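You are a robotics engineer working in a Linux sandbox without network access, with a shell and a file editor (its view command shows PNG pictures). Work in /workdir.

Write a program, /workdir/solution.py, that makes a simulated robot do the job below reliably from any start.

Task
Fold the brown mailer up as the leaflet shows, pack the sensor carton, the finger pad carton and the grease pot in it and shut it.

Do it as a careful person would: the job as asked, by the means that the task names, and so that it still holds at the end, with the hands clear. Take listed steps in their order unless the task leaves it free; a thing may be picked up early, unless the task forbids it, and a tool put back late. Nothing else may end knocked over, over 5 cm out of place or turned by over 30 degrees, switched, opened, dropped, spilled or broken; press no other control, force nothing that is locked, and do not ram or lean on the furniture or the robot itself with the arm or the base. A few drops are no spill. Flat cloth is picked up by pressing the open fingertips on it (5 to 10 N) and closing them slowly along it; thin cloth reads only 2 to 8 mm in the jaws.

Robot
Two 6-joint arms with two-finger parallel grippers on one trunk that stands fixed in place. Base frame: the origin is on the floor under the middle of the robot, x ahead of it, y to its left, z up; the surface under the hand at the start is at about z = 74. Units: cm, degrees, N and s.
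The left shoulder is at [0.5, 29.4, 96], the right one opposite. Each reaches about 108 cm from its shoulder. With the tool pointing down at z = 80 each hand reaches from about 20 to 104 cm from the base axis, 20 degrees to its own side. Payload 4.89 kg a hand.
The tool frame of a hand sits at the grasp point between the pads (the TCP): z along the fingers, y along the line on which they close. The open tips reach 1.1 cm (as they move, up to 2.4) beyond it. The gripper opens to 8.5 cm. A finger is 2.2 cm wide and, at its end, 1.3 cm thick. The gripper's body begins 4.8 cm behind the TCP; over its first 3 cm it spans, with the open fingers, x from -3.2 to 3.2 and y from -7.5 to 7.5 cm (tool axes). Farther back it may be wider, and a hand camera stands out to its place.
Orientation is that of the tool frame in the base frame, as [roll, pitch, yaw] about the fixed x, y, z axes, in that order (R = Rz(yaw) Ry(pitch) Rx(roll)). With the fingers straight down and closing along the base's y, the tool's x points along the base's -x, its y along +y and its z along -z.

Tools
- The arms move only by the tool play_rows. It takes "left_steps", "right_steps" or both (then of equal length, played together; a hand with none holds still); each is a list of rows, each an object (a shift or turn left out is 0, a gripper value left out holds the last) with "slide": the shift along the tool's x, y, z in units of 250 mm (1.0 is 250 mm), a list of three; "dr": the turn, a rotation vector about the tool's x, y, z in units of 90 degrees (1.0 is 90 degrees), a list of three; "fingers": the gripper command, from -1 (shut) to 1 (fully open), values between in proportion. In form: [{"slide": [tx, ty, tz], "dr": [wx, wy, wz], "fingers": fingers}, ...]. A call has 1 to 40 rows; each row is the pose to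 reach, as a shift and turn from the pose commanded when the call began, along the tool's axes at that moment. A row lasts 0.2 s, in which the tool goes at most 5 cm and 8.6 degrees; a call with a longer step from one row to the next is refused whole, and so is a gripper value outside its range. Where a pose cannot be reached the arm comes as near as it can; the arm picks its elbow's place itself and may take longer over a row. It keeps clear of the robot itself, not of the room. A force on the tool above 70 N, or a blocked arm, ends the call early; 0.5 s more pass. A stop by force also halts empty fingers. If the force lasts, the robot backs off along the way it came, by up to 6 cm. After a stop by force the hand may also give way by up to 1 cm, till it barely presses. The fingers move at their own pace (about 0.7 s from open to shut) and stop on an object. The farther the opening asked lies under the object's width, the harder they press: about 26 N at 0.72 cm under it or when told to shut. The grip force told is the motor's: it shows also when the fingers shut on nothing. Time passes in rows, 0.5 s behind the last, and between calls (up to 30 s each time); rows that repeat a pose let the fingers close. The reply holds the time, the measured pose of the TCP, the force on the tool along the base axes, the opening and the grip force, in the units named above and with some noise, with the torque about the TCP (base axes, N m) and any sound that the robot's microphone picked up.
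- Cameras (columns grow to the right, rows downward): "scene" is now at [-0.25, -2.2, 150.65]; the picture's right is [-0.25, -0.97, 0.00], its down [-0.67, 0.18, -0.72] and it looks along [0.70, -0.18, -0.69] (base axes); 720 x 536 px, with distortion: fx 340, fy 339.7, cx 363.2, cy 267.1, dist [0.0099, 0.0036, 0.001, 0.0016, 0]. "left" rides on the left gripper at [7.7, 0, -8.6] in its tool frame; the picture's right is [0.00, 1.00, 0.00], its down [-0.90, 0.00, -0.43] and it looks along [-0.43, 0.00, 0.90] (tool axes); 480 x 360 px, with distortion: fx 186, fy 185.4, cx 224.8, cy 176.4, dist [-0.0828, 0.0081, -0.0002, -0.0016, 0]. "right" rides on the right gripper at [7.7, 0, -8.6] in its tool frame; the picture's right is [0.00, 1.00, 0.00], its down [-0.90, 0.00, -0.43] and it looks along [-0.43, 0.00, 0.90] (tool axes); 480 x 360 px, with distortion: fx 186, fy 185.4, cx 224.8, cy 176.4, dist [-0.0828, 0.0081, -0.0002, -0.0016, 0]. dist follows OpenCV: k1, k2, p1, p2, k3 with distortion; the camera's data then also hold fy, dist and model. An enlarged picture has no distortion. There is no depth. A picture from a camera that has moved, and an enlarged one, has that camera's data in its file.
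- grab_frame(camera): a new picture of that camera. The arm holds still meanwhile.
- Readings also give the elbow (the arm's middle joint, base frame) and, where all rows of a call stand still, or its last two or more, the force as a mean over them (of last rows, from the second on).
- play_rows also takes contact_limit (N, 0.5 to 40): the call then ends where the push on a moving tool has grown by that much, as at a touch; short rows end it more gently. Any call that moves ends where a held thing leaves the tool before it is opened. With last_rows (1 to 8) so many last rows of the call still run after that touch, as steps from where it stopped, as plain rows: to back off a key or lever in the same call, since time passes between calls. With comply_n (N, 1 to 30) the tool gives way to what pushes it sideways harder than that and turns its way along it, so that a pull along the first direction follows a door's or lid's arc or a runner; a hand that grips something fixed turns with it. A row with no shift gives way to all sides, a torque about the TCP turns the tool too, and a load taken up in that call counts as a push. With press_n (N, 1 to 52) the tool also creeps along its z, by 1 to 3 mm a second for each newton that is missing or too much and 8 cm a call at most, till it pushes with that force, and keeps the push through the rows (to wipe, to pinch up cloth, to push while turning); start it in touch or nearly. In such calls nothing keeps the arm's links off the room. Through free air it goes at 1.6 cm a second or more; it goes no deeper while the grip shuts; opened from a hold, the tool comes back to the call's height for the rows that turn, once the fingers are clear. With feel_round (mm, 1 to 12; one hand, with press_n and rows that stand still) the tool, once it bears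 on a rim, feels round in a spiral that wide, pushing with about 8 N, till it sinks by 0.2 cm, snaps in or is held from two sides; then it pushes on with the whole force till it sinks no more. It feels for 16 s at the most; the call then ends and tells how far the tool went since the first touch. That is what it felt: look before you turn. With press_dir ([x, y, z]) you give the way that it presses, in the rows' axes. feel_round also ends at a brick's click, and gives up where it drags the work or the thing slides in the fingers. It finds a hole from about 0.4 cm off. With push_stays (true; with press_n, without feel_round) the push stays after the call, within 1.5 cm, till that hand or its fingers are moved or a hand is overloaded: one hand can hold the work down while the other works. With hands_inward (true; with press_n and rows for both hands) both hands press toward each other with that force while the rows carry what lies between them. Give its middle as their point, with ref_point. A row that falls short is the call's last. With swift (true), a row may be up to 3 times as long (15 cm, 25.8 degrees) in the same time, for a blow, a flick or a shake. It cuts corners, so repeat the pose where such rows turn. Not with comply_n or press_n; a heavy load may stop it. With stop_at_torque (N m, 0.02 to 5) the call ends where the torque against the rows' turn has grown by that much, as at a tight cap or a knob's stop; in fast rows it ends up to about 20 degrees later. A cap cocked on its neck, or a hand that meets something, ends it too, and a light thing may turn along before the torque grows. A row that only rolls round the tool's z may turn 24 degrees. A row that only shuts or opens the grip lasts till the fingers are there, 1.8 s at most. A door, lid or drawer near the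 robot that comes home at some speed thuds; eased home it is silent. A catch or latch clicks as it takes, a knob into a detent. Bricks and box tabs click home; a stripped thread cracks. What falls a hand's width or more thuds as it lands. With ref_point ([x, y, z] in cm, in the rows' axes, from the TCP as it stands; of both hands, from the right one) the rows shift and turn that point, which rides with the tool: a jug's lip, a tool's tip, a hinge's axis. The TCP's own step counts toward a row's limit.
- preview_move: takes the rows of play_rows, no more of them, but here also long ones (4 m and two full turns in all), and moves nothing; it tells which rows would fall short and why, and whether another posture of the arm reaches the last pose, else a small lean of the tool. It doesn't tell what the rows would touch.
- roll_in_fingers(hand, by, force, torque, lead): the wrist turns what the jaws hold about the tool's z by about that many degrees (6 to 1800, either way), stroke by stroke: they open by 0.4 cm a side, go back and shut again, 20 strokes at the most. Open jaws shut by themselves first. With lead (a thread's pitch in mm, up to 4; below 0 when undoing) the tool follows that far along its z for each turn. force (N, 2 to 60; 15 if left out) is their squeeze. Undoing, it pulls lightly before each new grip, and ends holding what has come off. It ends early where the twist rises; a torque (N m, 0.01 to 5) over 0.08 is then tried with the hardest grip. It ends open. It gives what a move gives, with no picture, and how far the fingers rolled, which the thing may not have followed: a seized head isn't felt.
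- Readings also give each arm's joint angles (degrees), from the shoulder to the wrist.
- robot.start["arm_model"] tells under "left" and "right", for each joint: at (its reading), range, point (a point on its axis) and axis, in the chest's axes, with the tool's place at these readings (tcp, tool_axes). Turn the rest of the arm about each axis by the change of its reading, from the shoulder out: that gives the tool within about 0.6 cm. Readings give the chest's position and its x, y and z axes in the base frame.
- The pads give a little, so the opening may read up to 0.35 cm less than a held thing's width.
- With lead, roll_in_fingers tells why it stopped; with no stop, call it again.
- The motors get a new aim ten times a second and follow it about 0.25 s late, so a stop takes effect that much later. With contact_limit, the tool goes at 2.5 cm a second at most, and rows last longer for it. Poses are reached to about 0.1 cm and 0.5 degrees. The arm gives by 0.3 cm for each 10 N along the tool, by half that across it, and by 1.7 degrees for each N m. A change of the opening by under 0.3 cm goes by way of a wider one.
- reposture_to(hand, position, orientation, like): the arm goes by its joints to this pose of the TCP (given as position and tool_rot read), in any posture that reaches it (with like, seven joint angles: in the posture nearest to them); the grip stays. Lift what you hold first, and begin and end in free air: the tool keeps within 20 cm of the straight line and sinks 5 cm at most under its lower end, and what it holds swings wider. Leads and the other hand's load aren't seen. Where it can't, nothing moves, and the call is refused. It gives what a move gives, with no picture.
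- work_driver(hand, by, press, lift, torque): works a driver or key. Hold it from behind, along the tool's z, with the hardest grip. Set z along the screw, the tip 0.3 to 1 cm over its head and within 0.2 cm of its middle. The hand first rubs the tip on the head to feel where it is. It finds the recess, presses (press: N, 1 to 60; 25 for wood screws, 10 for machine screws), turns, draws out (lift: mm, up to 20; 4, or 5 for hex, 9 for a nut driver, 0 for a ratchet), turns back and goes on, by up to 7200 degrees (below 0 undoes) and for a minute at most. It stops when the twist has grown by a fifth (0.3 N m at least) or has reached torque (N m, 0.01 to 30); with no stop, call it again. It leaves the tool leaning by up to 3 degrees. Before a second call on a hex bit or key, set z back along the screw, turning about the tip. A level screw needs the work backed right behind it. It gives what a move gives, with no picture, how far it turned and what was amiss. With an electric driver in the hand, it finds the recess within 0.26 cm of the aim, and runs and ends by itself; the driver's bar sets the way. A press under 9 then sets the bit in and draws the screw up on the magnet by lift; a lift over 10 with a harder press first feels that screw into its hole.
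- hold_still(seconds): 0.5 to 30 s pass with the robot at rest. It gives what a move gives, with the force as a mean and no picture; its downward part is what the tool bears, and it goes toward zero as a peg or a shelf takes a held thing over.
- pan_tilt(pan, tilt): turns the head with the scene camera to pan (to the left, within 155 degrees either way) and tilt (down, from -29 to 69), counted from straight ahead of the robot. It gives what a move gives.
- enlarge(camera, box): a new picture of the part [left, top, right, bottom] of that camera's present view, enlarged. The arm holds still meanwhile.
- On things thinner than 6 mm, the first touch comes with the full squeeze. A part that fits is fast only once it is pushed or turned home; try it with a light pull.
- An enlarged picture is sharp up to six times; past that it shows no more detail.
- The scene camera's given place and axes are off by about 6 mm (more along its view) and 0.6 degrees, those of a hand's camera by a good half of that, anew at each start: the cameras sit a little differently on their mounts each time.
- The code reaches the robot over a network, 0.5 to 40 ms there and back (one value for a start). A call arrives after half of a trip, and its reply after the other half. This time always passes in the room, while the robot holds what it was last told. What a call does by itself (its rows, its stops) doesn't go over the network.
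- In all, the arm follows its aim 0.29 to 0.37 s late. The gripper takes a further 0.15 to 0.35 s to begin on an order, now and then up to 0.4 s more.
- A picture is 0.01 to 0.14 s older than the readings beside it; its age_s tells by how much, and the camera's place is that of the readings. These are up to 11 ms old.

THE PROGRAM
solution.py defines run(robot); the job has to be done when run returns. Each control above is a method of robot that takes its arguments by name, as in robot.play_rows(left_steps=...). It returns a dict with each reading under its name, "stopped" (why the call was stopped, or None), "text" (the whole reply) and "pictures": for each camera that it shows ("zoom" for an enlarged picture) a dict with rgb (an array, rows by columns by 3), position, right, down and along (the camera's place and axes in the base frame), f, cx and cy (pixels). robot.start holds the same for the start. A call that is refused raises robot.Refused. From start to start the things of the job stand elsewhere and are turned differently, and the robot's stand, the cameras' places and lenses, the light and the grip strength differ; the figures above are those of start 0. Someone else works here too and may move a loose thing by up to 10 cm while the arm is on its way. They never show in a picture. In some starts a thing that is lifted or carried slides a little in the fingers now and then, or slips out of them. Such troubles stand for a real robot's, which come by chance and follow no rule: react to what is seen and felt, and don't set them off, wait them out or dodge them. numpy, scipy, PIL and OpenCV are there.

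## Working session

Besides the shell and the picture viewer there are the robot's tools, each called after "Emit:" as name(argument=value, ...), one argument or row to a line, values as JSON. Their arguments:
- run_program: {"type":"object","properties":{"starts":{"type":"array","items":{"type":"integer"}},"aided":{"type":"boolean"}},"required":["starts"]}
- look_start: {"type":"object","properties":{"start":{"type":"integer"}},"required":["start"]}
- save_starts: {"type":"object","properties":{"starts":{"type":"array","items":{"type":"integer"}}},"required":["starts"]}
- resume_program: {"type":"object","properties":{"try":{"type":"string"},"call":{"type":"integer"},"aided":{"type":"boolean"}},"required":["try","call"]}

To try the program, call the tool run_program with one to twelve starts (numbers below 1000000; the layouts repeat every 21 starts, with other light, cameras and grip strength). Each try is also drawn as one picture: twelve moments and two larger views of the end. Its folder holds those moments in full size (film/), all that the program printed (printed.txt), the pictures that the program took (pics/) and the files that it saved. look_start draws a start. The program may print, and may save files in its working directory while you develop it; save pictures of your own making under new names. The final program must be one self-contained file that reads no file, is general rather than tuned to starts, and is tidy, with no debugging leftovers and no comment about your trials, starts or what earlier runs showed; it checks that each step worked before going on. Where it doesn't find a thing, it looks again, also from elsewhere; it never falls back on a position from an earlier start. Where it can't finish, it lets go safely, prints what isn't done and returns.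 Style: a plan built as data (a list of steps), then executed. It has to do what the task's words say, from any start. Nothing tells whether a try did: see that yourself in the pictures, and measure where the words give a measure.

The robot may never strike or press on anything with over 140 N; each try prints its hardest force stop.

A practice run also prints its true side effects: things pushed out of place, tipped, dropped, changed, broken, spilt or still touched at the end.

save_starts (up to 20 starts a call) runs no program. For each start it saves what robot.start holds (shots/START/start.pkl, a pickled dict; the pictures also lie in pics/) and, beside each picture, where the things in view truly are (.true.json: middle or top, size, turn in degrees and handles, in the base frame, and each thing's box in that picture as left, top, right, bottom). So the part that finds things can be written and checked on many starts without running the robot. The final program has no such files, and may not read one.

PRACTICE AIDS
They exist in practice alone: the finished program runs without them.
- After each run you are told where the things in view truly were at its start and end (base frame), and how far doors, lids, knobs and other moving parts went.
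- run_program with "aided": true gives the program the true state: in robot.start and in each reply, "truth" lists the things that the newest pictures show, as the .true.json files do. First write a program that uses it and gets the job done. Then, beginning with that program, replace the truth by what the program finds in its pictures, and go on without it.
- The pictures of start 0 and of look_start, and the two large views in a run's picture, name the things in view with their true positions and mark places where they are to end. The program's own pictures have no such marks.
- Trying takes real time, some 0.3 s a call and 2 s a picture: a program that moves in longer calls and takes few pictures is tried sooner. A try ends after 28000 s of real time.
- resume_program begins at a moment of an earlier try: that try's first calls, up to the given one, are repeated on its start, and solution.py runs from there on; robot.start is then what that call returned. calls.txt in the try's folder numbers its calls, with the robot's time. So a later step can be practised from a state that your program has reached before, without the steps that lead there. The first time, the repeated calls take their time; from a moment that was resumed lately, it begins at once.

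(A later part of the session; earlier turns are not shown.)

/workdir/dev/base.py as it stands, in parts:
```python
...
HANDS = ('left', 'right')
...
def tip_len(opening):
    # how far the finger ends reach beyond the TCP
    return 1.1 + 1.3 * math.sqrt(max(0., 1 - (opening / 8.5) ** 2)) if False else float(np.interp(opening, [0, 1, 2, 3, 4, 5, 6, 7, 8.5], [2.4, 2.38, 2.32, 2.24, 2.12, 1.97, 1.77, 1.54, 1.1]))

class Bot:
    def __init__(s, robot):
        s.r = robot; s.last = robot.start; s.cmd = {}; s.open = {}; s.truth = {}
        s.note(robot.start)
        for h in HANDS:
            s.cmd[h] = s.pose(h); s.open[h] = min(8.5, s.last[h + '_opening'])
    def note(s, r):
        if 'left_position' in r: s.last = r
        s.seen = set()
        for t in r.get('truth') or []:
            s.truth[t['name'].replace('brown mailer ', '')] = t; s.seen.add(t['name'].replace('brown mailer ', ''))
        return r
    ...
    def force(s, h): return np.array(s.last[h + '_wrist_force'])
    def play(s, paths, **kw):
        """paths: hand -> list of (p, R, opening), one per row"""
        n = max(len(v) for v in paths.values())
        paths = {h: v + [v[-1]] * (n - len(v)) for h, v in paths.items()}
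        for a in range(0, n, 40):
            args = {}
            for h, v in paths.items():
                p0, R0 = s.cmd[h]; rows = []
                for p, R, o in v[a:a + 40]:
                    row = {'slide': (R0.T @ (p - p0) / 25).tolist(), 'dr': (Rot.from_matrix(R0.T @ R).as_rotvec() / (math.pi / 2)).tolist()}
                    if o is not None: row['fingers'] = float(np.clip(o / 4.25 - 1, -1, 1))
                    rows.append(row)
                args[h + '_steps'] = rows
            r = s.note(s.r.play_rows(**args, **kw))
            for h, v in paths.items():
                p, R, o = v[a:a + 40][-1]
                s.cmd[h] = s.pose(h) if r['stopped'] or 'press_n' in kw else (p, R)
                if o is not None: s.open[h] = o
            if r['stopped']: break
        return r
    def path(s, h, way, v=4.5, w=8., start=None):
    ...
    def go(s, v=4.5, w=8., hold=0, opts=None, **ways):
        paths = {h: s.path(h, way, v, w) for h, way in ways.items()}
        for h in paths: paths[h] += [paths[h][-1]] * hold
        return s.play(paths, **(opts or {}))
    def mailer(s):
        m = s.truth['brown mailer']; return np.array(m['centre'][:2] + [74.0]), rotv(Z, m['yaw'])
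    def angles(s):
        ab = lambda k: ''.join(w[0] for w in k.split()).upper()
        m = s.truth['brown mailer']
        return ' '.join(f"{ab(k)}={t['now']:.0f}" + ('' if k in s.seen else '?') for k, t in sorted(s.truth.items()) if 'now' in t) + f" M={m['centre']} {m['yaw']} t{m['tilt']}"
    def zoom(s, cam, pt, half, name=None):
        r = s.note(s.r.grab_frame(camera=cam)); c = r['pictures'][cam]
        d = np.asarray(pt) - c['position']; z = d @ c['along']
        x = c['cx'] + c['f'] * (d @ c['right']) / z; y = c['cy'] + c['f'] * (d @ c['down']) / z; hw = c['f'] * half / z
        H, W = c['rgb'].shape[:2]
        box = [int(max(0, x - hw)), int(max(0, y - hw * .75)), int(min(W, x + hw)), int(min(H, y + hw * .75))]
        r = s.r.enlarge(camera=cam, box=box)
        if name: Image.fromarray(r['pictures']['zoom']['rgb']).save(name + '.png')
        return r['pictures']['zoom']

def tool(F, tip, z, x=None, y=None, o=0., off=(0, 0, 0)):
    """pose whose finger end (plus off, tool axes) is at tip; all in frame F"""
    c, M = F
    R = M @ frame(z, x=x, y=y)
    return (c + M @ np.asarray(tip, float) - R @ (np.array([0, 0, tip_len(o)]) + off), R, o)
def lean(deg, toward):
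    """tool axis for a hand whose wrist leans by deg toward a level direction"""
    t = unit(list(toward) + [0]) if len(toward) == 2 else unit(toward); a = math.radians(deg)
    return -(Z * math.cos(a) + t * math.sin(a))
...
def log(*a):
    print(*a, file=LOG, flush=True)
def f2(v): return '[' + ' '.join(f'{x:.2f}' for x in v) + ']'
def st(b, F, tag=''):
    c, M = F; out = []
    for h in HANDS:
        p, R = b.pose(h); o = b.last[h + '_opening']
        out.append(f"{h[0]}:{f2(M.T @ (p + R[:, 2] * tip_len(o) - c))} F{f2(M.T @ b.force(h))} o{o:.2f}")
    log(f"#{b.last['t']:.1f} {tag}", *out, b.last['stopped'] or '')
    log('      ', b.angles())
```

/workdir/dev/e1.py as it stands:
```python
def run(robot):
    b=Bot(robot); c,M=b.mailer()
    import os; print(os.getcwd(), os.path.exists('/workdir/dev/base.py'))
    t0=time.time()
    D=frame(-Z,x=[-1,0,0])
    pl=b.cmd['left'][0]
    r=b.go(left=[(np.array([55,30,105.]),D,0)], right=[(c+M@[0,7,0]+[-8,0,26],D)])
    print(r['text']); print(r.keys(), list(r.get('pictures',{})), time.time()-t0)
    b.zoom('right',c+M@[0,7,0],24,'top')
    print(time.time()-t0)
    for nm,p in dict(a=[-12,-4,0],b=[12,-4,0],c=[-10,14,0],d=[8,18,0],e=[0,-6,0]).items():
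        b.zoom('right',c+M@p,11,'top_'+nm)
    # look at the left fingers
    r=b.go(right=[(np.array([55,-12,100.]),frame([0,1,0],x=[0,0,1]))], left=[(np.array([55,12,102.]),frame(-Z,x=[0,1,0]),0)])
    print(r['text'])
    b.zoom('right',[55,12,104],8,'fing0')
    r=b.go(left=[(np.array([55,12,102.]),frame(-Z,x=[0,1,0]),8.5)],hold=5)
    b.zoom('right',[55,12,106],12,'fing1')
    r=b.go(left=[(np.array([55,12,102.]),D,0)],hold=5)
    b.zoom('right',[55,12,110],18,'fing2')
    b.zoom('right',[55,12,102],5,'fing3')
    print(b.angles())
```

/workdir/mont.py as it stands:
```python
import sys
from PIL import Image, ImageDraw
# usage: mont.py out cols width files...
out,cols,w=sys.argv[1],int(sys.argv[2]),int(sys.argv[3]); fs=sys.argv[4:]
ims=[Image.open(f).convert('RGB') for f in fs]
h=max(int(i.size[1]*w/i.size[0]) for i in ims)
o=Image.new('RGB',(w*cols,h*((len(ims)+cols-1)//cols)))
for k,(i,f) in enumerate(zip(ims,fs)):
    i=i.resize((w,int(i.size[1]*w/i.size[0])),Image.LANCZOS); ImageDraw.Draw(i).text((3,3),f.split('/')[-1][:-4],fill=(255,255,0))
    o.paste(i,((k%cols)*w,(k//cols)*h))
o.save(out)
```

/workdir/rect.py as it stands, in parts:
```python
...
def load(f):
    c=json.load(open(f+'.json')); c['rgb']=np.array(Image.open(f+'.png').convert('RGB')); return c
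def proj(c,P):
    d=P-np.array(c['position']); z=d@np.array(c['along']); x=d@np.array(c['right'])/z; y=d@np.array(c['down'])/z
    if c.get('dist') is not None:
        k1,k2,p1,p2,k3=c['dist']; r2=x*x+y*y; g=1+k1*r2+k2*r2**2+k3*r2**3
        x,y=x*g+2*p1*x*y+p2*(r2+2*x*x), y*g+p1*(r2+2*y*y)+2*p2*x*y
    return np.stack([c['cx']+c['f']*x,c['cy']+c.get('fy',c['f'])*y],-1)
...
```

```bash
cd /workdir; R=$(ls -d runs/* | tail -1); paste - - < $R/log.txt | sed -E 's/ [A-Z]+=-?0\??//g; s/o[0-9.]+//g' | cut -c1-220; python3 mont.py v.png 3 520 $R/a.png $R/b*.png
```

```text
#3.3 above l:[-10.30 -13.98 27.69] F[-23.43 -15.35 15.90]  r:[2.34 -12.73 18.75] F[24.07 13.75 -16.10]  	       M=[66.2, -15.5, 74.1] -122.0 t0
#4.7 touch L l:[-10.23 -13.93 27.47] F[-24.06 -14.33 18.00]  r:[2.40 -12.73 18.65] F[24.57 14.65 -18.40]  	       M=[66.2, -15.5, 74.1] -122.0 t0
#5.6 press L l:[-10.25 -13.97 27.42] F[-22.94 -14.81 18.40]  r:[2.40 -12.74 18.61] F[23.79 13.45 -18.40]  	       M=[66.2, -15.5, 74.1] -122.0 t0
#8.0 down l:[-10.45 -14.07 26.09] F[-21.96 -8.06 20.50]  r:[2.47 -11.99 17.38] F[22.23 7.64 -19.70]  	       M=[66.2, -15.5, 74.1] -122.0 t0
#9.0 lifted l:[-10.44 -14.08 26.09] F[-21.68 -7.77 20.70]  r:[2.47 -11.99 17.38] F[22.59 8.57 -20.10]  	       M=[66.2, -15.5, 74.1] -122.0 t0
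#11.4 40 l:[-10.53 -14.15 25.81] F[-22.52 -8.88 14.70]  r:[2.35 -10.63 17.09] F[22.02 8.92 -14.90]  	       M=[66.2, -15.5, 74.1] -122.0 t0
#12.4 25 l:[-10.54 -14.20 25.76] F[-21.68 -10.60 14.40]  r:[2.32 -10.80 17.02] F[23.56 10.60 -13.90]  	       M=[66.2, -15.5, 74.1] -122.0 t0
#13.2 15 l:[-10.54 -14.20 25.76] F[-23.52 -10.10 14.40]  r:[2.32 -10.80 17.02] F[22.99 10.00 -14.60]  	       M=[66.2, -15.5, 74.1] -122.0 t0
#16.3 top 60 l:[-10.43 -13.94 26.18] F[-20.35 -3.28 20.90]  r:[2.45 -8.45 18.16] F[21.48 4.69 -22.80]  	       M=[66.2, -15.5, 74.1] -122.0 t0
#18.0 back 45 l:[-10.46 -14.05 26.09] F[-21.81 -11.15 20.20]  r:[2.38 -9.22 17.96] F[22.26 10.61 -20.50]  	       M=[66.2, -15.5, 74.1] -122.0 t0
#19.4 back 30 l:[-10.48 -14.24 25.88] F[-23.11 -14.91 16.00]  r:[2.33 -10.13 17.54] F[22.23 14.24 -15.90]  	       M=[66.2, -15.5, 74.1] -122.0 t0
#21.3 top 90 l:[-10.46 -14.00 26.15] F[-21.68 -6.82 20.90]  r:[2.36 -9.08 18.01] F[22.74 6.07 -20.80]  	       M=[66.2, -15.5, 74.1] -122.0 t0
#23.3 back 75 l:[-10.03 -14.16 25.13] F[-3.07 2.09 1.50]  r:[2.07 -10.04 18.52] F[1.14 -2.59 -1.70]  	       M=[66.2, -15.5, 74.1] -122.0 t0
#24.9 back 60 l:[-10.03 -14.28 25.11] F[-1.13 -1.77 -0.70]  r:[2.05 -10.76 17.91] F[-0.66 0.30 -0.10]  	       M=[66.2, -15.5, 74.1] -122.0 t0
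#26.3 back 45 l:[-10.03 -14.28 25.10] F[0.78 0.25 -0.20]  r:[2.00 -11.49 17.24] F[-0.05 0.08 -0.30]  	       M=[66.2, -15.5, 74.1] -122.0 t0
#27.8 back 30 l:[-10.04 -14.27 25.10] F[0.05 -0.08 -0.30]  r:[2.08 -12.14 16.31] F[0.19 -0.12 0.20]  	       M=[66.2, -15.5, 74.1] -122.0 t0
#33.0 top 120 l:[-10.02 -12.66 25.75] F[2.15 47.33 8.00]  r:[1.90 -8.37 18.78] F[-1.49 -47.63 -8.40]  	       M=[66.2, -15.5, 74.1] -122.0 t0
#34.9 back 105 l:[-9.95 -13.11 25.83] F[3.36 43.49 12.40]  r:[2.01 -8.99 18.96] F[-2.70 -42.48 -11.00]  	       M=[66.2, -15.5, 74.1] -122.0 t0
#36.3 back 90 l:[-9.92 -13.62 25.78] F[2.47 36.80 11.50]  r:[2.10 -9.90 18.92] F[-3.62 -37.05 -10.70]  	       M=[66.2, -15.5, 74.1] -122.0 t0
#37.9 back 75 l:[-10.02 -14.21 25.11] F[-1.01 2.55 0.20]  r:[2.13 -10.10 18.56] F[1.19 -2.09 -1.40]  	       M=[66.2, -15.5, 74.1] -122.0 t0
#39.6 back 60 l:[-10.02 -14.24 25.10] F[0.14 -0.03 -0.70]  r:[2.13 -10.83 17.91] F[0.60 -0.21 0.30]  	       M=[66.2, -15.5, 74.1] -122.0 t0
#41.0 back 45 l:[-10.02 -14.23 25.09] F[-0.21 -0.60 0.30]  r:[2.13 -11.68 17.16] F[-0.02 0.22 0.20]  	       M=[66.2, -15.5, 74.1] -122.0 t0
#42.4 back 30 l:[-10.02 -14.23 25.09] F[0.10 -0.53 -0.20]  r:[2.08 -12.25 16.24] F[-0.38 0.23 0.00]  	       M=[66.2, -15.5, 74.1] -122.0 t0
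#48.6 top 145 l:[-10.03 -12.56 24.63] F[5.56 55.83 3.60]  r:[2.04 -7.94 17.50] F[-5.15 -54.98 -4.20]  	       M=[66.2, -15.5, 74.1] -122.0 t0
#50.5 back 130 l:[-10.02 -12.59 25.35] F[4.12 50.21 6.30]  r:[1.97 -8.17 18.32] F[-4.53 -51.06 -6.30]  	       M=[66.2, -15.5, 74.1] -122.0 t0
#51.9 back 115 l:[-9.98 -12.81 25.80] F[2.01 45.47 9.90]  r:[1.93 -8.55 18.91] F[-3.52 -45.12 -9.70]  	       M=[66.2, -15.5, 74.1] -122.0 t0
#53.3 back 100 l:[-9.93 -13.31 25.86] F[4.01 40.95 12.00]  r:[2.04 -9.30 19.00] F[-3.27 -41.19 -11.40]  	       M=[66.2, -15.5, 74.1] -122.0 t0
#54.9 back 85 l:[-9.93 -13.80 25.56] F[2.31 25.74 9.20]  r:[2.06 -9.94 18.71] F[-1.93 -25.03 -8.00]  	       M=[66.2, -15.5, 74.1] -122.0 t0
#56.5 back 70 l:[-10.02 -14.27 25.09] F[1.17 0.02 0.50]  r:[2.08 -10.32 18.26] F[-0.63 -0.51 0.00]  	       M=[66.2, -15.5, 74.1] -122.0 t0
#58.2 back 55 l:[-10.02 -14.26 25.09] F[0.10 -0.53 0.20]  r:[2.10 -11.02 17.69] F[0.50 -0.04 -0.20]  	       M=[66.2, -15.5, 74.1] -122.0 t0
#59.6 back 40 l:[-10.03 -14.25 25.09] F[0.49 -0.40 -0.10]  r:[2.02 -11.68 16.95] F[0.83 -0.19 0.10]  	       M=[66.2, -15.5, 74.1] -122.0 t0
#61.0 back 25 l:[-10.03 -14.25 25.09] F[0.31 1.02 0.50]  r:[2.10 -12.26 15.91] F[-0.36 0.01 -0.30]  	       M=[66.2, -15.5, 74.1] -122.0 t0
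#72.3 later l:[-10.03 -14.25 25.09] F[0.45 0.04 -1.00]  r:[2.10 -12.26 15.91] F[0.73 0.34 0.20]  	       M=[66.2, -15.5, 74.1] -122.0 t0
```

```bash
cd /workdir; R=$(ls -d runs/* | tail -1); ls $R/film; python3 mont.py v.png 2 720 $R/film/01* $R/film/08*; head -12 $R/calls.txt
```

```text
00_0s.png
01_6s.png
02_16s.png
03_16s.png
04_21s.png
05_33s.png
06_33s.png
07_49s.png
08_49s.png
09_55s.png
10_72s.png
11_72s.png
1 2.5 s play_rows
2 3.3 s play_rows
3 4.7 s play_rows
4 5.6 s play_rows
5 8.0 s play_rows
6 9.0 s play_rows
7 9.0 s grab_frame
8 9.1 s enlarge
9 11.4 s play_rows
10 12.4 s play_rows
11 13.2 s play_rows
12 16.3 s play_rows
```

View /workdir/v.png

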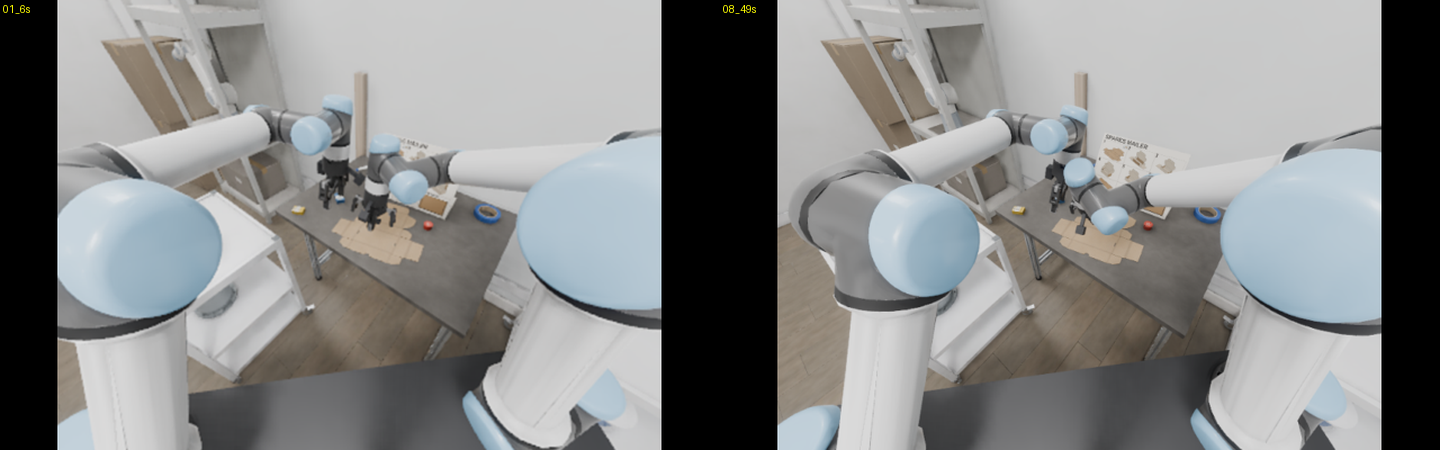

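```bash
cd /workdir; cat > bev.py <<'E'
import numpy as np,cv2
from PIL import Image
from rect import load,proj
S=2.6
x=np.arange(140,0,-1/S); y=np.arange(110,-90,-1/S); Y,X=np.meshgrid(y,x)
P=np.stack([X,Y,0*X+74],-1)
ims=[]
for s in range(20):
    c=load(f'shots/{s}/pics/000_scene'); q=proj(c,P).astype(np.float32)
    im=cv2.remap(c['rgb'],q[...,0],q[...,1],cv2.INTER_LINEAR)
    for sy in (42,-42):
        cv2.circle(im,(int((110-sy)*S),int(134*S)),int(80*S),(0,0,255),1); cv2.circle(im,(int((110-sy)*S),int(134*S)),4,(0,0,255),-1)
    cv2.putText(im,str(s),(5,20),0,.7,(255,0,0),2)
    ims.append(im)
Image.fromarray(np.vstack([np.hstack(ims[i*4:i*4+4]) for i in range(5)])).save('v.png')
E
python3 bev.py
```

```text
(no output)
```

View /workdir/v.png

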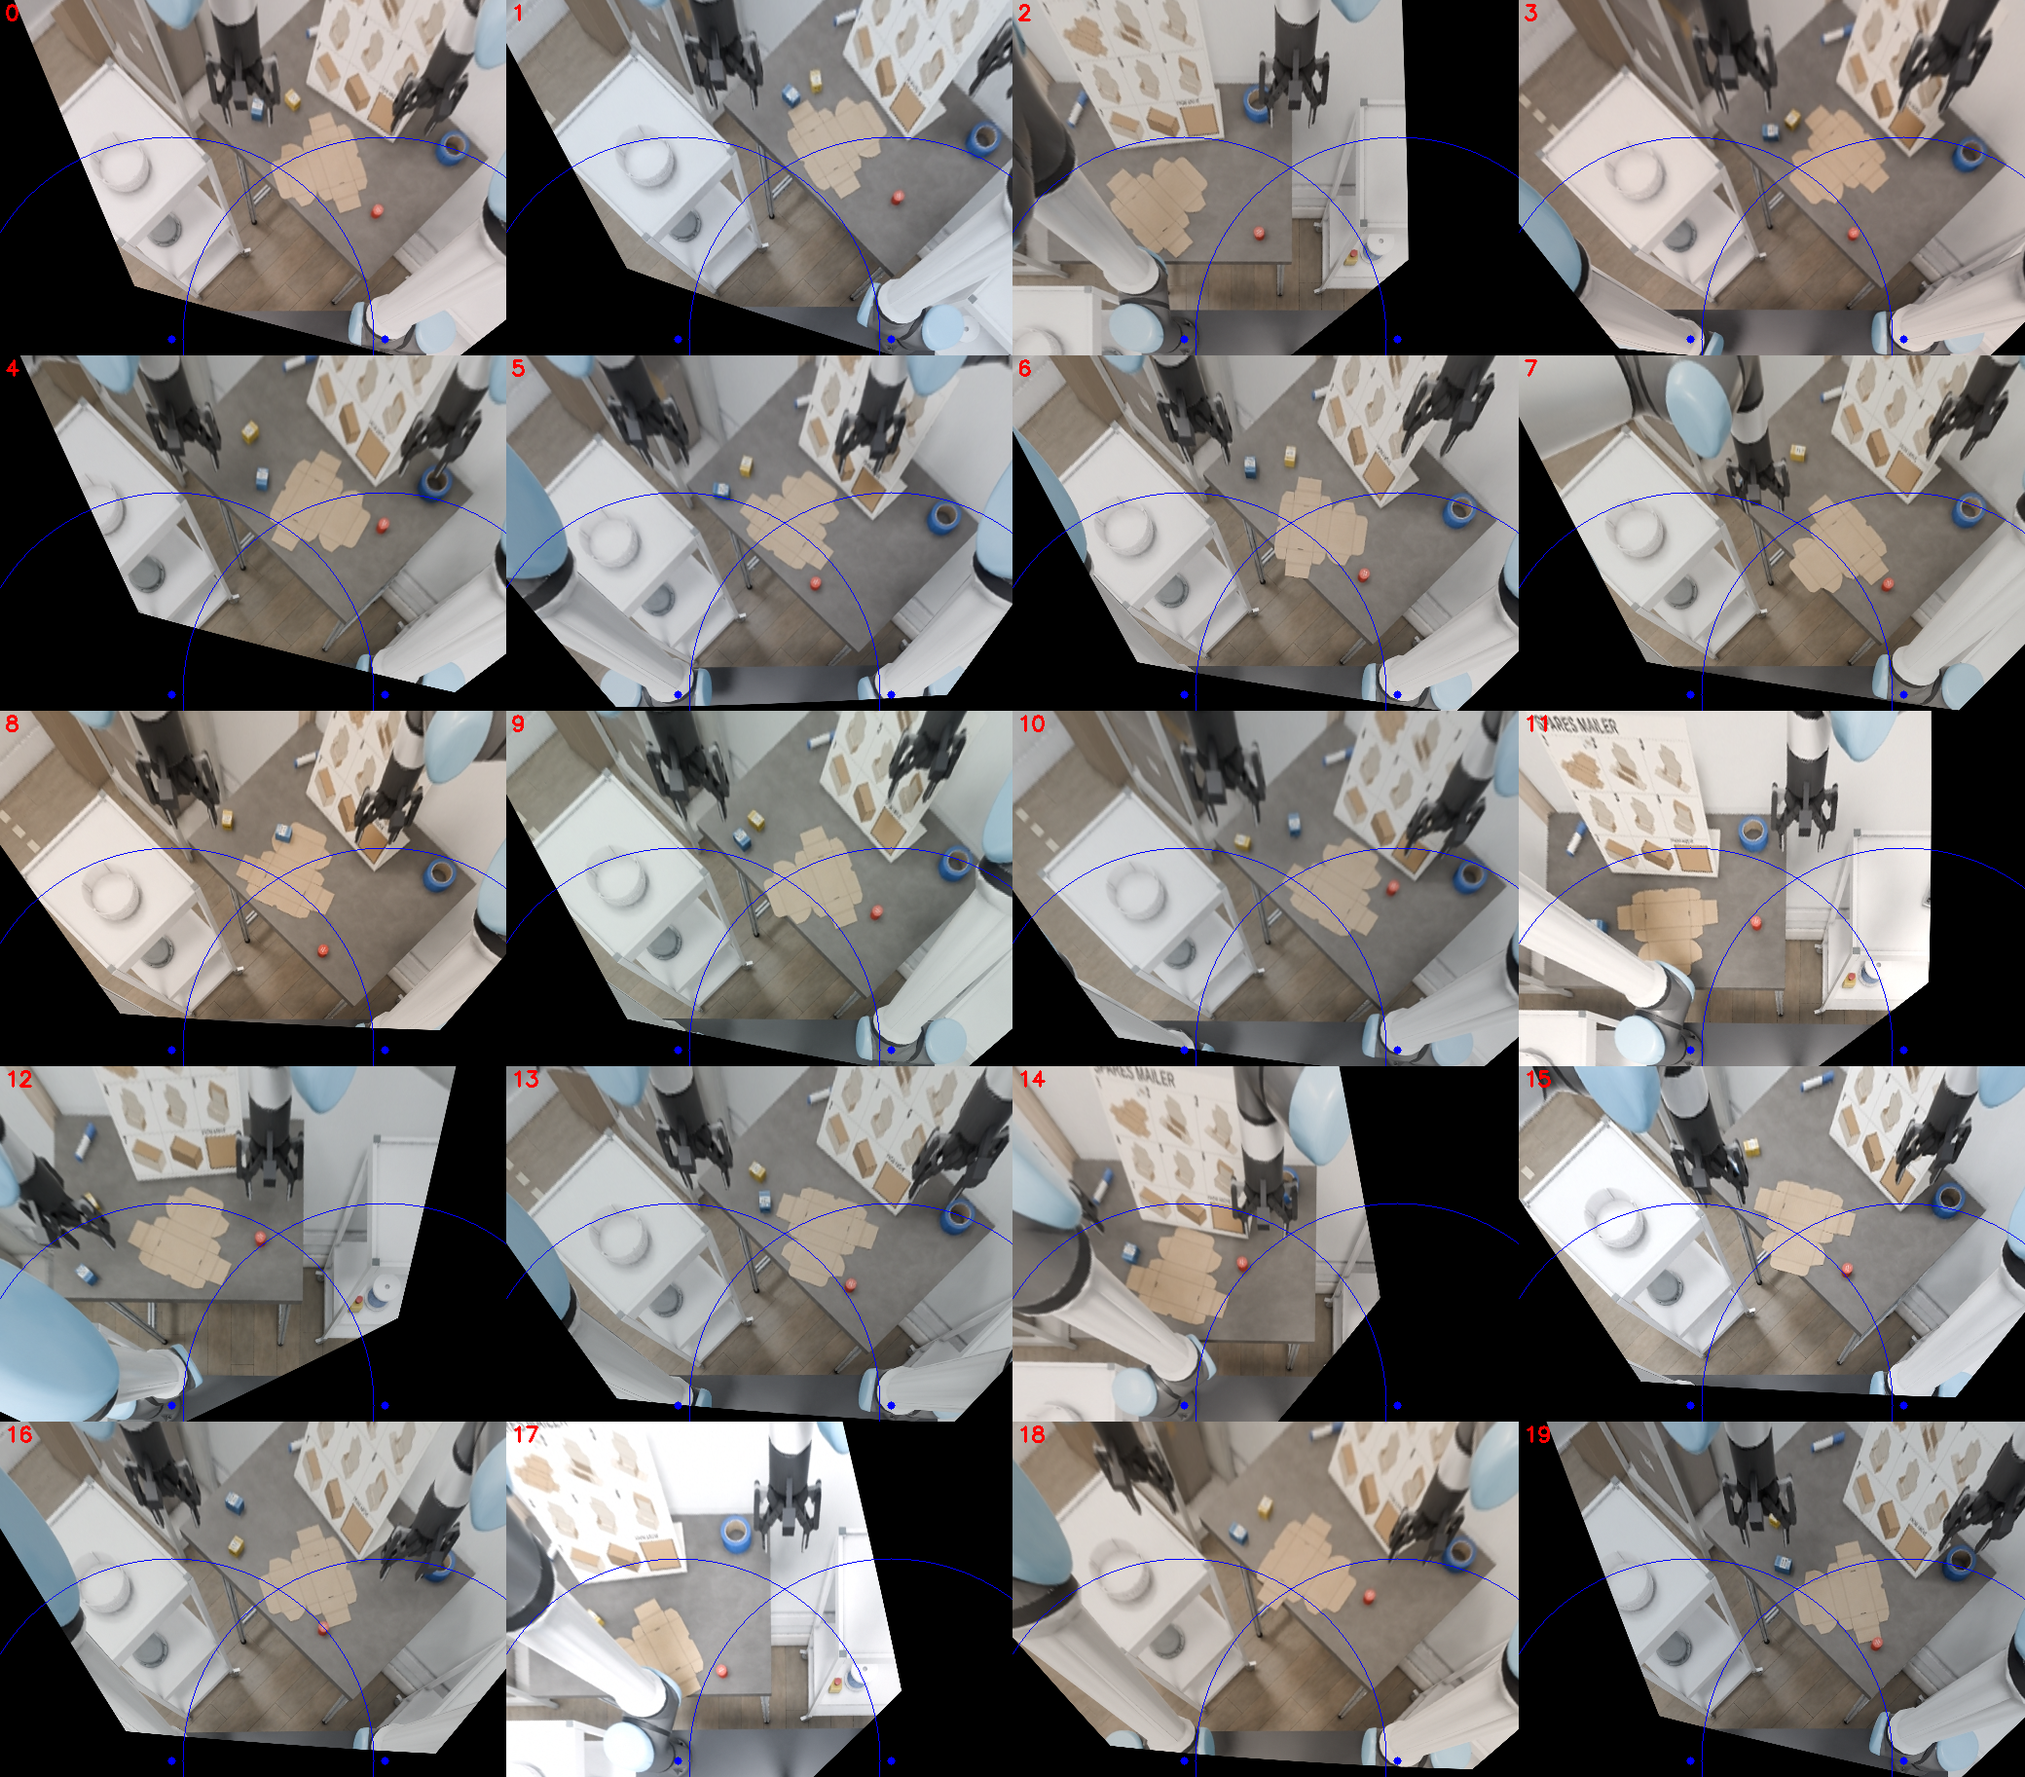

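```bash
cd /workdir; cat > dev/kin.py <<'E'

SIDE = {'left': 1., 'right': -1.}
def arm_links(h, p, R):
    """Joint places of an arm for a tool pose: (reach to spare in cm, wrist roll, wrist bend, points)"""
    s = SIDE[h]; B = np.array([6., 42. * s, 96.]); z = R[:, 2]
    W = p - 24.2 * z; d = W - B; rho = math.hypot(d[0], d[1])
    th = math.atan2(d[1], d[0]) + s * math.asin(min(1., 13.4 / rho))
    r = np.array([math.cos(th), math.sin(th), 0.]); n = np.array([-r[1], r[0], 0.])
    a6 = np.cross(z, n); bend = np.linalg.norm(a6); a6 /= bend
    W2 = W - 10 * a6; W1 = W2 + s * 12.7 * n
    x, y = (W1 - B) @ r, W1[2] - B[2]; D = math.hypot(x, y)
    lift = math.atan2(y, x) + math.acos(np.clip((42.5 ** 2 + D * D - 39.2 ** 2) / (85 * D), -1, 1))
    E = B + 42.5 * (r * math.cos(lift) + Z * math.sin(lift)) - s * .7 * n
    roll = s * math.degrees(math.atan2(np.cross(-a6, R[:, 0]) @ -z, -a6 @ R[:, 0]))
    fore = math.atan2(W1[2] - E[2], (W1 - E) @ r)
    j5 = math.degrees(math.atan2(a6[2], a6 @ r) - fore) + 90
    return dict(spare=81.7 - D, roll=roll, bend=math.degrees(math.asin(min(1., bend))), j5=j5, B=B, E=E, W1=W1, W2=W2, W=W, n=n * s, a6=a6)
def hand_balls(o):
    t = tip_len(o); w = o / 2
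    b = [(0, 0, -8.5, 3.9), (0, 0, -5.5, 2.2), (7.7, 0, -9.3, 2.4), (7.7, 1., -9.3, 2.2), (7.7, -1., -9.3, 2.2), (5, 0, -11, 1.6), (-4.2, 0, -7.8, 2.), (-4.2, 0, -10, 2.)]
    for s in (1, -1):
        b += [(0, s * (w + .5), t - 1., 1.2), (0, s * (w + .6), t - 2.8, 1.3), (0, s * (w + 1.6), t - 5., 1.7), (0, s * 5.9, -3., 1.7), (0, s * 5.9, -5.3, 1.7), (0, s * 5.6, -7.3, 1.7), (0, s * (w / 2 + 1), -4., 2.)]
    return np.array(b, float)
def arm_balls(h, p, R, o):
    k = arm_links(h, p, R); out = []
    for a, b, rad, n in [(k['B'] - 13.8 * k['n'], k['E'] - 13.1 * k['n'], 5.8, 8), (k['E'] - 13.1 * k['n'], k['E'], 5.8, 3), (k['E'], k['W1'], 4.4, 10), (k['W1'] + 2 * k['n'], k['W2'], 4.4, 5), (k['W2'] - 2.5 * k['a6'], k['W'], 4.4, 5), (k['W'] - 2.5 * R[:, 2], p - 11 * R[:, 2], 4.3, 6)]:
        out.append(np.column_stack([np.linspace(a, b, n), np.full(n, rad)]))
    hb = hand_balls(o)
    out.append(np.column_stack([p + hb[:, :3] @ R.T, hb[:, 3]]))
    return np.vstack(out), k
def gap(A, B):
    return float((np.linalg.norm(A[:, None, :3] - B[None, :, :3], axis=2) - A[:, None, 3] - B[None, :, 3]).min())
def check(b, paths):
    n = max(len(v) for v in paths.values()); o = dict(b.open); worst = dict(gap=99, spare=99, roll=0); prev = {}
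    for i in range(n):
        balls = {}
        for h in HANDS:
            v = paths.get(h); p, R, oo = v[min(i, len(v) - 1)] if v else (*b.cmd[h], None)
            if oo is not None: o[h] = oo
            balls[h], k = arm_balls(h, p, R, o[h])
            if v:
                worst['spare'] = min(worst['spare'], k['spare']); worst['roll'] = max(worst['roll'], abs(k['roll']), 999 if abs(k['roll'] - prev.get(h, k['roll'])) > 90 else 0); prev[h] = k['roll']
        worst['gap'] = min(worst['gap'], gap(balls['left'], balls['right']))
    return worst
E
python3 - <<'E'
import re
s=open('/workdir/dev/base.py').read()
s=s.replace("        n = max(len(v) for v in paths.values())\n        paths = {h: v + ","        w = check(s, paths)\n        if w['gap'] < 1 or w['spare'] < 1.5 or w['roll'] > 170: log('CHECK', w)\n        if w['gap'] < -1 or w['spare'] < 0 or w['roll'] > 175: raise RuntimeError(str(w))\n        n = max(len(v) for v in paths.values())\n        paths = {h: v + ")
s=s.replace("            if r['stopped']: break\n","            extra = [l for l in r['text'].split('\\n') if not l.startswith(('t:', 'left_', 'right_', 'chest', 'head', 'left joints', 'right joints', 'stopped'))]\n            if extra: log('   !!', ' | '.join(extra)[:300])\n            if r['stopped']: break\n")
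s=s.replace("""    log(f"#{b.last['t']:.1f} {tag}", *out, b.last['stopped'] or '')
    log('      ', b.angles())""","""    log(f"#{b.ncall} {b.last['t']:.0f}s {tag}", *out, (b.last['stopped'] or '')[:40], b.angles())""")
s=s.replace("s.r = robot; s.last","s.ncall = -1; s.r = robot; s.last").replace("        s.seen = set()\n","        s.seen = set(); s.ncall += 1\n").replace("r = s.r.enlarge(camera=cam, box=box)","r = s.r.enlarge(camera=cam, box=box); s.ncall += 1")
s=s.replace("if 'now' in t) +","if 'now' in t and abs(t['now']) > .5) +")
s=s.replace("F{f2(M.T @ b.force(h))} o{o:.2f}","F{f1(M.T @ b.force(h))}").replace("def f2(v)","def f1(v): return '[' + ' '.join(f'{x:.1f}' for x in v) + ']'\ndef f2(v)")
open('/workdir/dev/base.py','w').write(s)
E
cat > dev/fake.py <<'E'
"""dry run of solution.py against a robot that merely follows"""
import sys,json,glob,pickle,numpy as np,os,importlib.util
from scipy.spatial.transform import Rotation as Rot
s=sys.argv[1]
class Fake:
    class Refused(Exception): pass
    def __init__(me):
        me.start=pickle.load(open(f'/workdir/shots/{s}/start.pkl','rb')); T={}
        for f in glob.glob(f'/workdir/shots/{s}/pics/*.true.json'):
            for t in json.load(open(f))['things']: T[t['name']]=t
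        me.start['truth']=list(T.values()); me.r=dict(me.start); me.r['text']='t:'
        me.r['pictures']=dict(me.r['pictures'],zoom=me.r['pictures']['scene'])
    def play_rows(me,**k):
        me.r=dict(me.r)
        for h in ('left','right'):
            rows=k.get(h+'_steps')
            if not rows: continue
            assert len(rows)<=40
            p=np.array(me.r[h+'_position']); R=Rot.from_euler('xyz',me.r[h+'_tool_rot'],degrees=True)
            a=np.zeros(3); Q=Rot.identity()
            for row in rows:
                q=Rot.from_rotvec(np.array(row['dr'])*np.pi/2)
                assert np.linalg.norm(np.array(row['slide'])-a)*25<=5.001,'long'; assert (Q.inv()*q).magnitude()<=np.radians(8.601),('turn',np.degrees((Q.inv()*q).magnitude()))
                a=np.array(row['slide']); Q=q
                if 'fingers' in row: me.r[h+'_opening']=(row['fingers']+1)*4.25
            me.r[h+'_position']=(p+R.apply(a*25)).tolist(); me.r[h+'_tool_rot']=(R*Q).as_euler('xyz',degrees=True).tolist()
        me.r['t']+=.5+.2*len(k.get('left_steps') or k['right_steps'])
        return me.r
    def __getattr__(me,n): return lambda **k: me.r
os.makedirs('/tmp/fake',exist_ok=True); os.chdir('/tmp/fake')
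spec=importlib.util.spec_from_file_location('sol','/workdir/solution.py'); m=importlib.util.module_from_spec(spec); spec.loader.exec_module(m)
m.run(Fake()); print('dry run ok'); os.system('grep CHECK /tmp/fake/log.txt')
E
cat > dev/e3.py <<'E'
def run(robot):
    b=Bot(robot); F=b.mailer(); c,M=F
    for h in HANDS:
        k=arm_links(h,*b.cmd[h]); log(h,k['roll'],k['j5'],k['E'],b.last[h+'_joint angles'],b.last[h+'_elbow'])
    H=lambda z: tool(F,[5.5,3,z],lean(30,[1,1]),x=[1,1,0],off=(1.1,0,0),o=8.5)
    H=lambda z: tool(F,[6.,0,z],lean(35,[1,0]),x=[1,0,0],off=(1.1,0,0),o=7.)
    def P(phi,r,lam,u=-4):
        a=math.radians(phi)
        return tool(F,[u,-5.1-r*math.cos(a),0.03+r*math.sin(a)],lean(lam,[0,-1]),x=[0,-1,0],off=(-1.1,0,0))
    up=lambda t,d:(t[0]+Z*d,t[1],t[2])
    b.go(right=[up(H(0),20)],left=[up(P(0,6.5,0),20)])
    b.go(right=[H(1.)],left=[up(P(0,6.5,0),1)],hold=2)
    st(b,F,'above')
    r=b.go(right=[H(-1)],v=.15,opts=dict(contact_limit=3)); st(b,F,'touch')
    r=b.go(right=[b.cmd['right']],hold=8,opts=dict(press_n=25,push_stays=True)); st(b,F,'press')
    b.go(left=[P(0,6.5,0),P(0,5.5,0)],v=.3,hold=1); st(b,F,'down')
    b.play({'left':[P(0,5.2,0),P(0,4.9,0),P(0,4.85,0),P(4,4.85,4),P(9,4.85,9),P(15,4.85,16),P(22,4.85,23),P(28,4.85,30)]}); st(b,F,'lifted')
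    b.zoom('scene',c,20,'a')
    b.go(left=[P(32,4.3,35),P(40,3.8,35)],v=.4,hold=3); st(b,F,'40')
    b.go(left=[P(25,3.8,35)],v=.4,hold=3); st(b,F,'25')
    b.go(left=[P(15,3.8,25)],v=.4,hold=3); st(b,F,'15')
    lam=lambda a:min(35,max(10,100-a))
    for top in [60,90,120,140]:
        b.go(left=[P(a,4,lam(a)) for a in range(30,top+1,5)],v=.6,hold=4); st(b,F,f'top {top}')
        b.zoom('scene',c,20,f'b{top}')
        for back in range(top-15,20,-15):
            b.go(left=[P(back,4,lam(back))],v=.6,hold=2); st(b,F,f'back {back}')
    b.note(robot.hold_still(seconds=10)); st(b,F,'later')
E
./mk dev/base.py dev/kin.py dev/e3.py; python3 dev/fake.py 5; head -2 /tmp/fake/log.txt
```

```text
dry run ok
left -0.5830996277079905 106.81838585250958 [ 16.3899286   41.40570579 137.21208801] [-0.6, 14.2, 0.0, 92.7, 106.8, 90.0, -0.6] [16.21, 41.5, 136.92]
right 7.977041586610117 108.907340168974 [ 19.14314497 -39.45138206 136.34231385] [8.0, 18.3, 0.0, 90.6, 108.9, 90.0, 8.0] [18.86, -39.22, 136.44]
```

Emit:
run_program(
  starts=[5],
  aided=true,
)

```text
start 5: the program ran to its end; ended at 80 s after 43 calls; force stops 0; side effects: spares box is still touched; picture: runs/006_start5/film.png
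truly, at the start (base frame, cm): brown mailer middle [71.0, -1.5, 74.1], turned -127.0 degrees; sensor carton middle [86.0, 23.7, 75.1], turned -8.0 degrees; brown mailer inside top [71.3, -1.7, 74.2], turned -127.0 degrees; finger pad carton middle [95.9, 13.8, 75.0], turned 74.0 degrees; grease pot middle [49.4, -12.4, 75.2], turned -27.0 degrees; brown mailer right inner wall middle [60.7, -15.4, 74.1], turned to -0.0 degrees (shut 90.0, open 0.0); brown mailer right wall top middle [62.3, -13.1, 74.1], turned to -0.0 degrees (shut 90.0, open 0.0); brown mailer right back ear middle [70.4, -14.8, 74.1], turned to 0.0 degrees (shut 90.0, open 0.0); brown mailer right outer wall middle [64.0, -10.9, 74.1], turned to -0.0 degrees (shut 90.0, open 0.0); brown mailer right lid wing middle [77.3, -18.8, 74.1], turned to 0.0 degrees (shut 90.0, open 0.0); brown mailer right front ear middle [58.3, -5.9, 74.1], turned to -0.0 degrees (shut 90.0, open 0.0); brown mailer back wall middle [77.1, -6.1, 74.1], turned to -0.0 degrees (shut 90.0, open 0.0); brown mailer lid middle [83.2, -10.6, 74.1], turned to -0.0 degrees (shut 90.0, open 0.0); brown mailer left front ear middle [71.5, 11.9, 74.1], turned to -0.0 degrees (shut 90.0, open 0.0); brown mailer front wall middle [64.8, 3.1, 74.1], turned to 0.0 degrees (shut 90.0, open 0.0); brown mailer tuck flap middle [89.1, -14.9, 74.1], turned to -0.0 degrees (shut 90.0, open 0.0)
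truly, at the end (base frame, cm): brown mailer middle [71.7, -1.0, 74.1], turned -127.0 degrees; sensor carton middle [86.0, 23.7, 75.1], turned -8.0 degrees; brown mailer inside top [72.0, -1.2, 74.2], turned -127.0 degrees; finger pad carton middle [95.9, 13.8, 75.0], turned 74.0 degrees; grease pot middle [49.4, -12.4, 75.2], turned -27.0 degrees; brown mailer front wall middle [65.6, 3.6, 74.1], turned to 0.0 degrees (shut 90.0, open 0.0); brown mailer right outer wall middle [64.6, -10.3, 74.1], turned to 0.0 degrees (shut 90.0, open 0.0); brown mailer right wall top middle [62.9, -12.6, 74.1], turned to -0.0 degrees (shut 90.0, open 0.0); brown mailer left front ear middle [72.3, 12.4, 74.1], turned to -0.0 degrees (shut 90.0, open 0.0); brown mailer right front ear middle [59.0, -5.3, 74.1], turned to 0.0 degrees (shut 90.0, open 0.0); brown mailer right back ear middle [71.0, -14.4, 74.1], turned to 0.1 degrees (shut 90.0, open 0.0); brown mailer back wall middle [77.8, -5.7, 74.1], turned to 0.1 degrees (shut 90.0, open 0.0); brown mailer right inner wall middle [61.2, -14.8, 74.1], turned to -0.0 degrees (shut 90.0, open 0.0); brown mailer left outer wall middle [78.7, 8.3, 74.1], turned to 0.3 degrees (shut 90.0, open 0.0); brown mailer left wall top middle [80.5, 10.6, 74.1], turned to -0.0 degrees (shut 90.0, open 0.0); brown mailer right lid wing middle [77.9, -18.4, 74.1], turned to 0.0 degrees (shut 90.0, open 0.0)
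truly, parts that move: brown mailer right inner wall turns from 90 (shut) to 0 (open) degrees: -0 at the start, -0 to -0 on the way, -0 at the end; brown mailer right wall top turns from 90 (shut) to 0 (open) degrees: -0 at the start, -0 to -0 on the way, -0 at the end; brown mailer right back ear turns from 90 (shut) to 0 (open) degrees: 0 at the start, 0 to 0.1 on the way, 0.1 at the end; brown mailer right outer wall turns from 90 (shut) to 0 (open) degrees: -0 at the start, -0 to -0 on the way, 0 at the end; brown mailer right lid wing turns from 90 (shut) to 0 (open) degrees: 0 at the start, 0 to 0 on the way, 0 at the end; brown mailer right front ear turns from 90 (shut) to 0 (open) degrees: -0 at the start, -0 to -0 on the way, 0 at the end; brown mailer back wall turns from 90 (shut) to 0 (open) degrees: -0 at the start, -0 to 0.1 on the way, 0.1 at the end; brown mailer lid turns from 90 (shut) to 0 (open) degrees: -0 at the start, -0.1 to -0 on the way, -0.1 at the end
```

```bash
cd /workdir; R=$(ls -d runs/* | tail -1); tail -n +3 $R/log.txt | cut -c1-220; python3 mont.py v.png 3 520 $R/a.png $R/b*.png
```

```text
#2 4s above l:[-4.07 -12.74 0.98] F[0.1 1.0 0.3] r:[5.06 -0.01 1.60] F[0.3 -0.2 -0.1]   M=[71.0, -1.5, 74.1] -127.0 t0
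#3 7s touch l:[-4.06 -12.75 0.98] F[0.3 -0.5 -0.3] r:[5.04 0.02 0.85] F[-0.0 0.4 0.5] stopped in row 8 (right hand): the force  M=[71.0, -1.5, 74.1] -127.0 t0
#4 9s press l:[-4.03 -12.77 1.02] F[-0.2 0.7 -0.2] r:[4.38 0.12 0.80] F[8.4 -1.5 23.0]   M=[71.4, -1.1, 74.1] -127.0 t0
#5 12s down l:[-4.02 -11.78 0.05] F[-0.3 0.1 -0.7] r:[4.36 0.13 0.80] F[7.7 -1.9 22.1]   M=[71.4, -1.1, 74.1] -127.0 t0
#6 14s lifted l:[-4.02 -10.43 1.84] F[0.7 -0.3 -0.1] r:[4.28 0.16 0.80] F[6.7 0.3 24.4]   M=[71.6, -1.1, 74.1] -127.0 t0
#9 16s 40 l:[-4.01 -8.98 1.87] F[-0.3 0.1 0.3] r:[4.27 0.17 0.80] F[7.6 0.7 24.3]   M=[71.6, -1.1, 74.1] -127.0 t0
#10 18s 25 l:[-4.02 -9.56 1.00] F[-0.0 0.2 0.0] r:[4.26 0.17 0.80] F[6.6 -1.0 23.7]   M=[71.6, -1.1, 74.1] -127.0 t0
#11 21s 15 l:[-4.06 -9.79 0.45] F[0.6 0.4 0.2] r:[4.24 0.17 0.80] F[6.7 -0.6 23.9]   M=[71.6, -1.1, 74.1] -127.0 t0
#12 24s top 60 l:[-4.03 -8.02 2.77] F[-0.0 -0.1 -0.6] r:[4.23 0.16 0.81] F[6.3 -0.4 24.3]   M=[71.6, -1.1, 74.1] -127.0 t0
#15 26s back 45 l:[-4.07 -8.80 2.16] F[0.4 0.1 0.1] r:[4.22 0.17 0.81] F[5.1 -0.0 24.1]   M=[71.6, -1.1, 74.1] -127.0 t0
#16 27s back 30 l:[-4.12 -9.51 1.32] F[0.6 1.1 0.1] r:[4.22 0.17 0.81] F[5.9 0.2 24.7]   M=[71.6, -1.1, 74.1] -127.0 t0
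#17 31s top 90 l:[-3.98 -6.20 3.77] F[0.7 0.3 0.2] r:[4.16 0.18 0.79] F[6.8 -0.4 26.9]   M=[71.6, -1.1, 74.1] -127.0 t0
#20 33s back 75 l:[-4.06 -7.19 3.32] F[-0.3 -0.2 0.4] r:[4.15 0.17 0.79] F[7.7 -0.2 26.6]   M=[71.6, -1.1, 74.1] -127.0 t0
#21 35s back 60 l:[-4.06 -8.02 2.74] F[1.0 0.1 0.1] r:[4.13 0.17 0.80] F[6.8 -0.6 26.2]   M=[71.6, -1.1, 74.1] -127.0 t0
#22 36s back 45 l:[-4.05 -8.82 2.17] F[-0.5 0.6 0.1] r:[4.13 0.17 0.80] F[5.5 -0.5 25.9]   M=[71.6, -1.1, 74.1] -127.0 t0
#23 38s back 30 l:[-4.00 -9.48 1.34] F[-0.8 0.2 -0.8] r:[4.13 0.17 0.80] F[4.7 -0.9 25.9]   M=[71.6, -1.1, 74.1] -127.0 t0
#24 43s top 120 l:[-4.02 -4.19 3.23] F[0.1 -0.3 -0.5] r:[4.11 0.17 0.80] F[3.7 0.0 26.5]   M=[71.6, -1.0, 74.1] -127.0 t0
#27 45s back 105 l:[-4.02 -5.12 3.65] F[0.5 0.8 0.7] r:[4.11 0.16 0.80] F[3.2 -0.6 26.1]   M=[71.6, -1.0, 74.1] -127.0 t0
#28 46s back 90 l:[-4.00 -6.22 3.68] F[-0.1 0.8 0.2] r:[4.11 0.16 0.80] F[3.5 -0.8 26.3]   M=[71.6, -1.0, 74.1] -127.0 t0
#29 48s back 75 l:[-4.04 -7.13 3.34] F[0.4 0.7 0.4] r:[4.10 0.17 0.80] F[3.9 0.0 25.4]   M=[71.7, -1.0, 74.1] -127.0 t0
#30 50s back 60 l:[-4.03 -8.02 2.87] F[-0.9 0.4 0.0] r:[4.10 0.17 0.80] F[4.0 0.0 26.0]   M=[71.7, -1.0, 74.1] -127.0 t0
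#31 51s back 45 l:[-4.07 -8.84 2.17] F[-0.4 0.9 -1.0] r:[4.10 0.17 0.80] F[3.4 0.4 26.7]   M=[71.7, -1.0, 74.1] -127.0 t0
#32 52s back 30 l:[-4.09 -9.47 1.37] F[-0.3 0.4 0.6] r:[4.10 0.17 0.80] F[3.9 -0.9 25.6]   M=[71.7, -1.0, 74.1] -127.0 t0
#33 58s top 140 l:[-4.06 -3.16 2.39] F[0.7 0.4 0.0] r:[4.09 0.16 0.80] F[2.9 -0.1 26.5]   M=[71.7, -1.0, 74.1] -127.0 t0
#36 60s back 125 l:[-4.06 -3.92 2.98] F[1.3 0.6 -0.8] r:[4.10 0.17 0.79] F[3.4 -0.3 26.4]   M=[71.7, -1.0, 74.1] -127.0 t0
#37 62s back 110 l:[-4.08 -4.87 3.51] F[-0.6 0.2 -0.4] r:[4.11 0.18 0.80] F[3.9 -0.8 27.8]   M=[71.7, -1.0, 74.1] -127.0 t0
#38 63s back 95 l:[-4.02 -5.87 3.78] F[-0.6 -1.0 0.1] r:[4.10 0.17 0.79] F[2.7 -0.9 27.2]   M=[71.7, -1.0, 74.1] -127.0 t0
#39 65s back 80 l:[-4.06 -6.85 3.52] F[-0.5 -0.6 -0.1] r:[4.09 0.17 0.79] F[4.1 -0.7 26.4]   M=[71.7, -1.0, 74.1] -127.0 t0
#40 67s back 65 l:[-4.09 -7.75 2.99] F[0.1 -0.1 0.5] r:[4.09 0.17 0.80] F[4.6 -0.1 26.1]   M=[71.7, -1.0, 74.1] -127.0 t0
#41 68s back 50 l:[-4.01 -8.61 2.41] F[-1.0 -0.2 0.4] r:[4.09 0.18 0.80] F[4.2 0.2 25.9]   M=[71.7, -1.0, 74.1] -127.0 t0
#42 70s back 35 l:[-4.06 -9.37 1.62] F[0.3 -0.6 0.7] r:[4.09 0.18 0.80] F[3.9 -0.6 26.4]   M=[71.7, -1.0, 74.1] -127.0 t0
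#43 80s later l:[-4.05 -9.37 1.62] F[0.0 0.0 0.2] r:[4.06 0.17 0.78] F[3.1 -0.8 28.3]   M=[71.7, -1.0, 74.1] -127.0 t0
```

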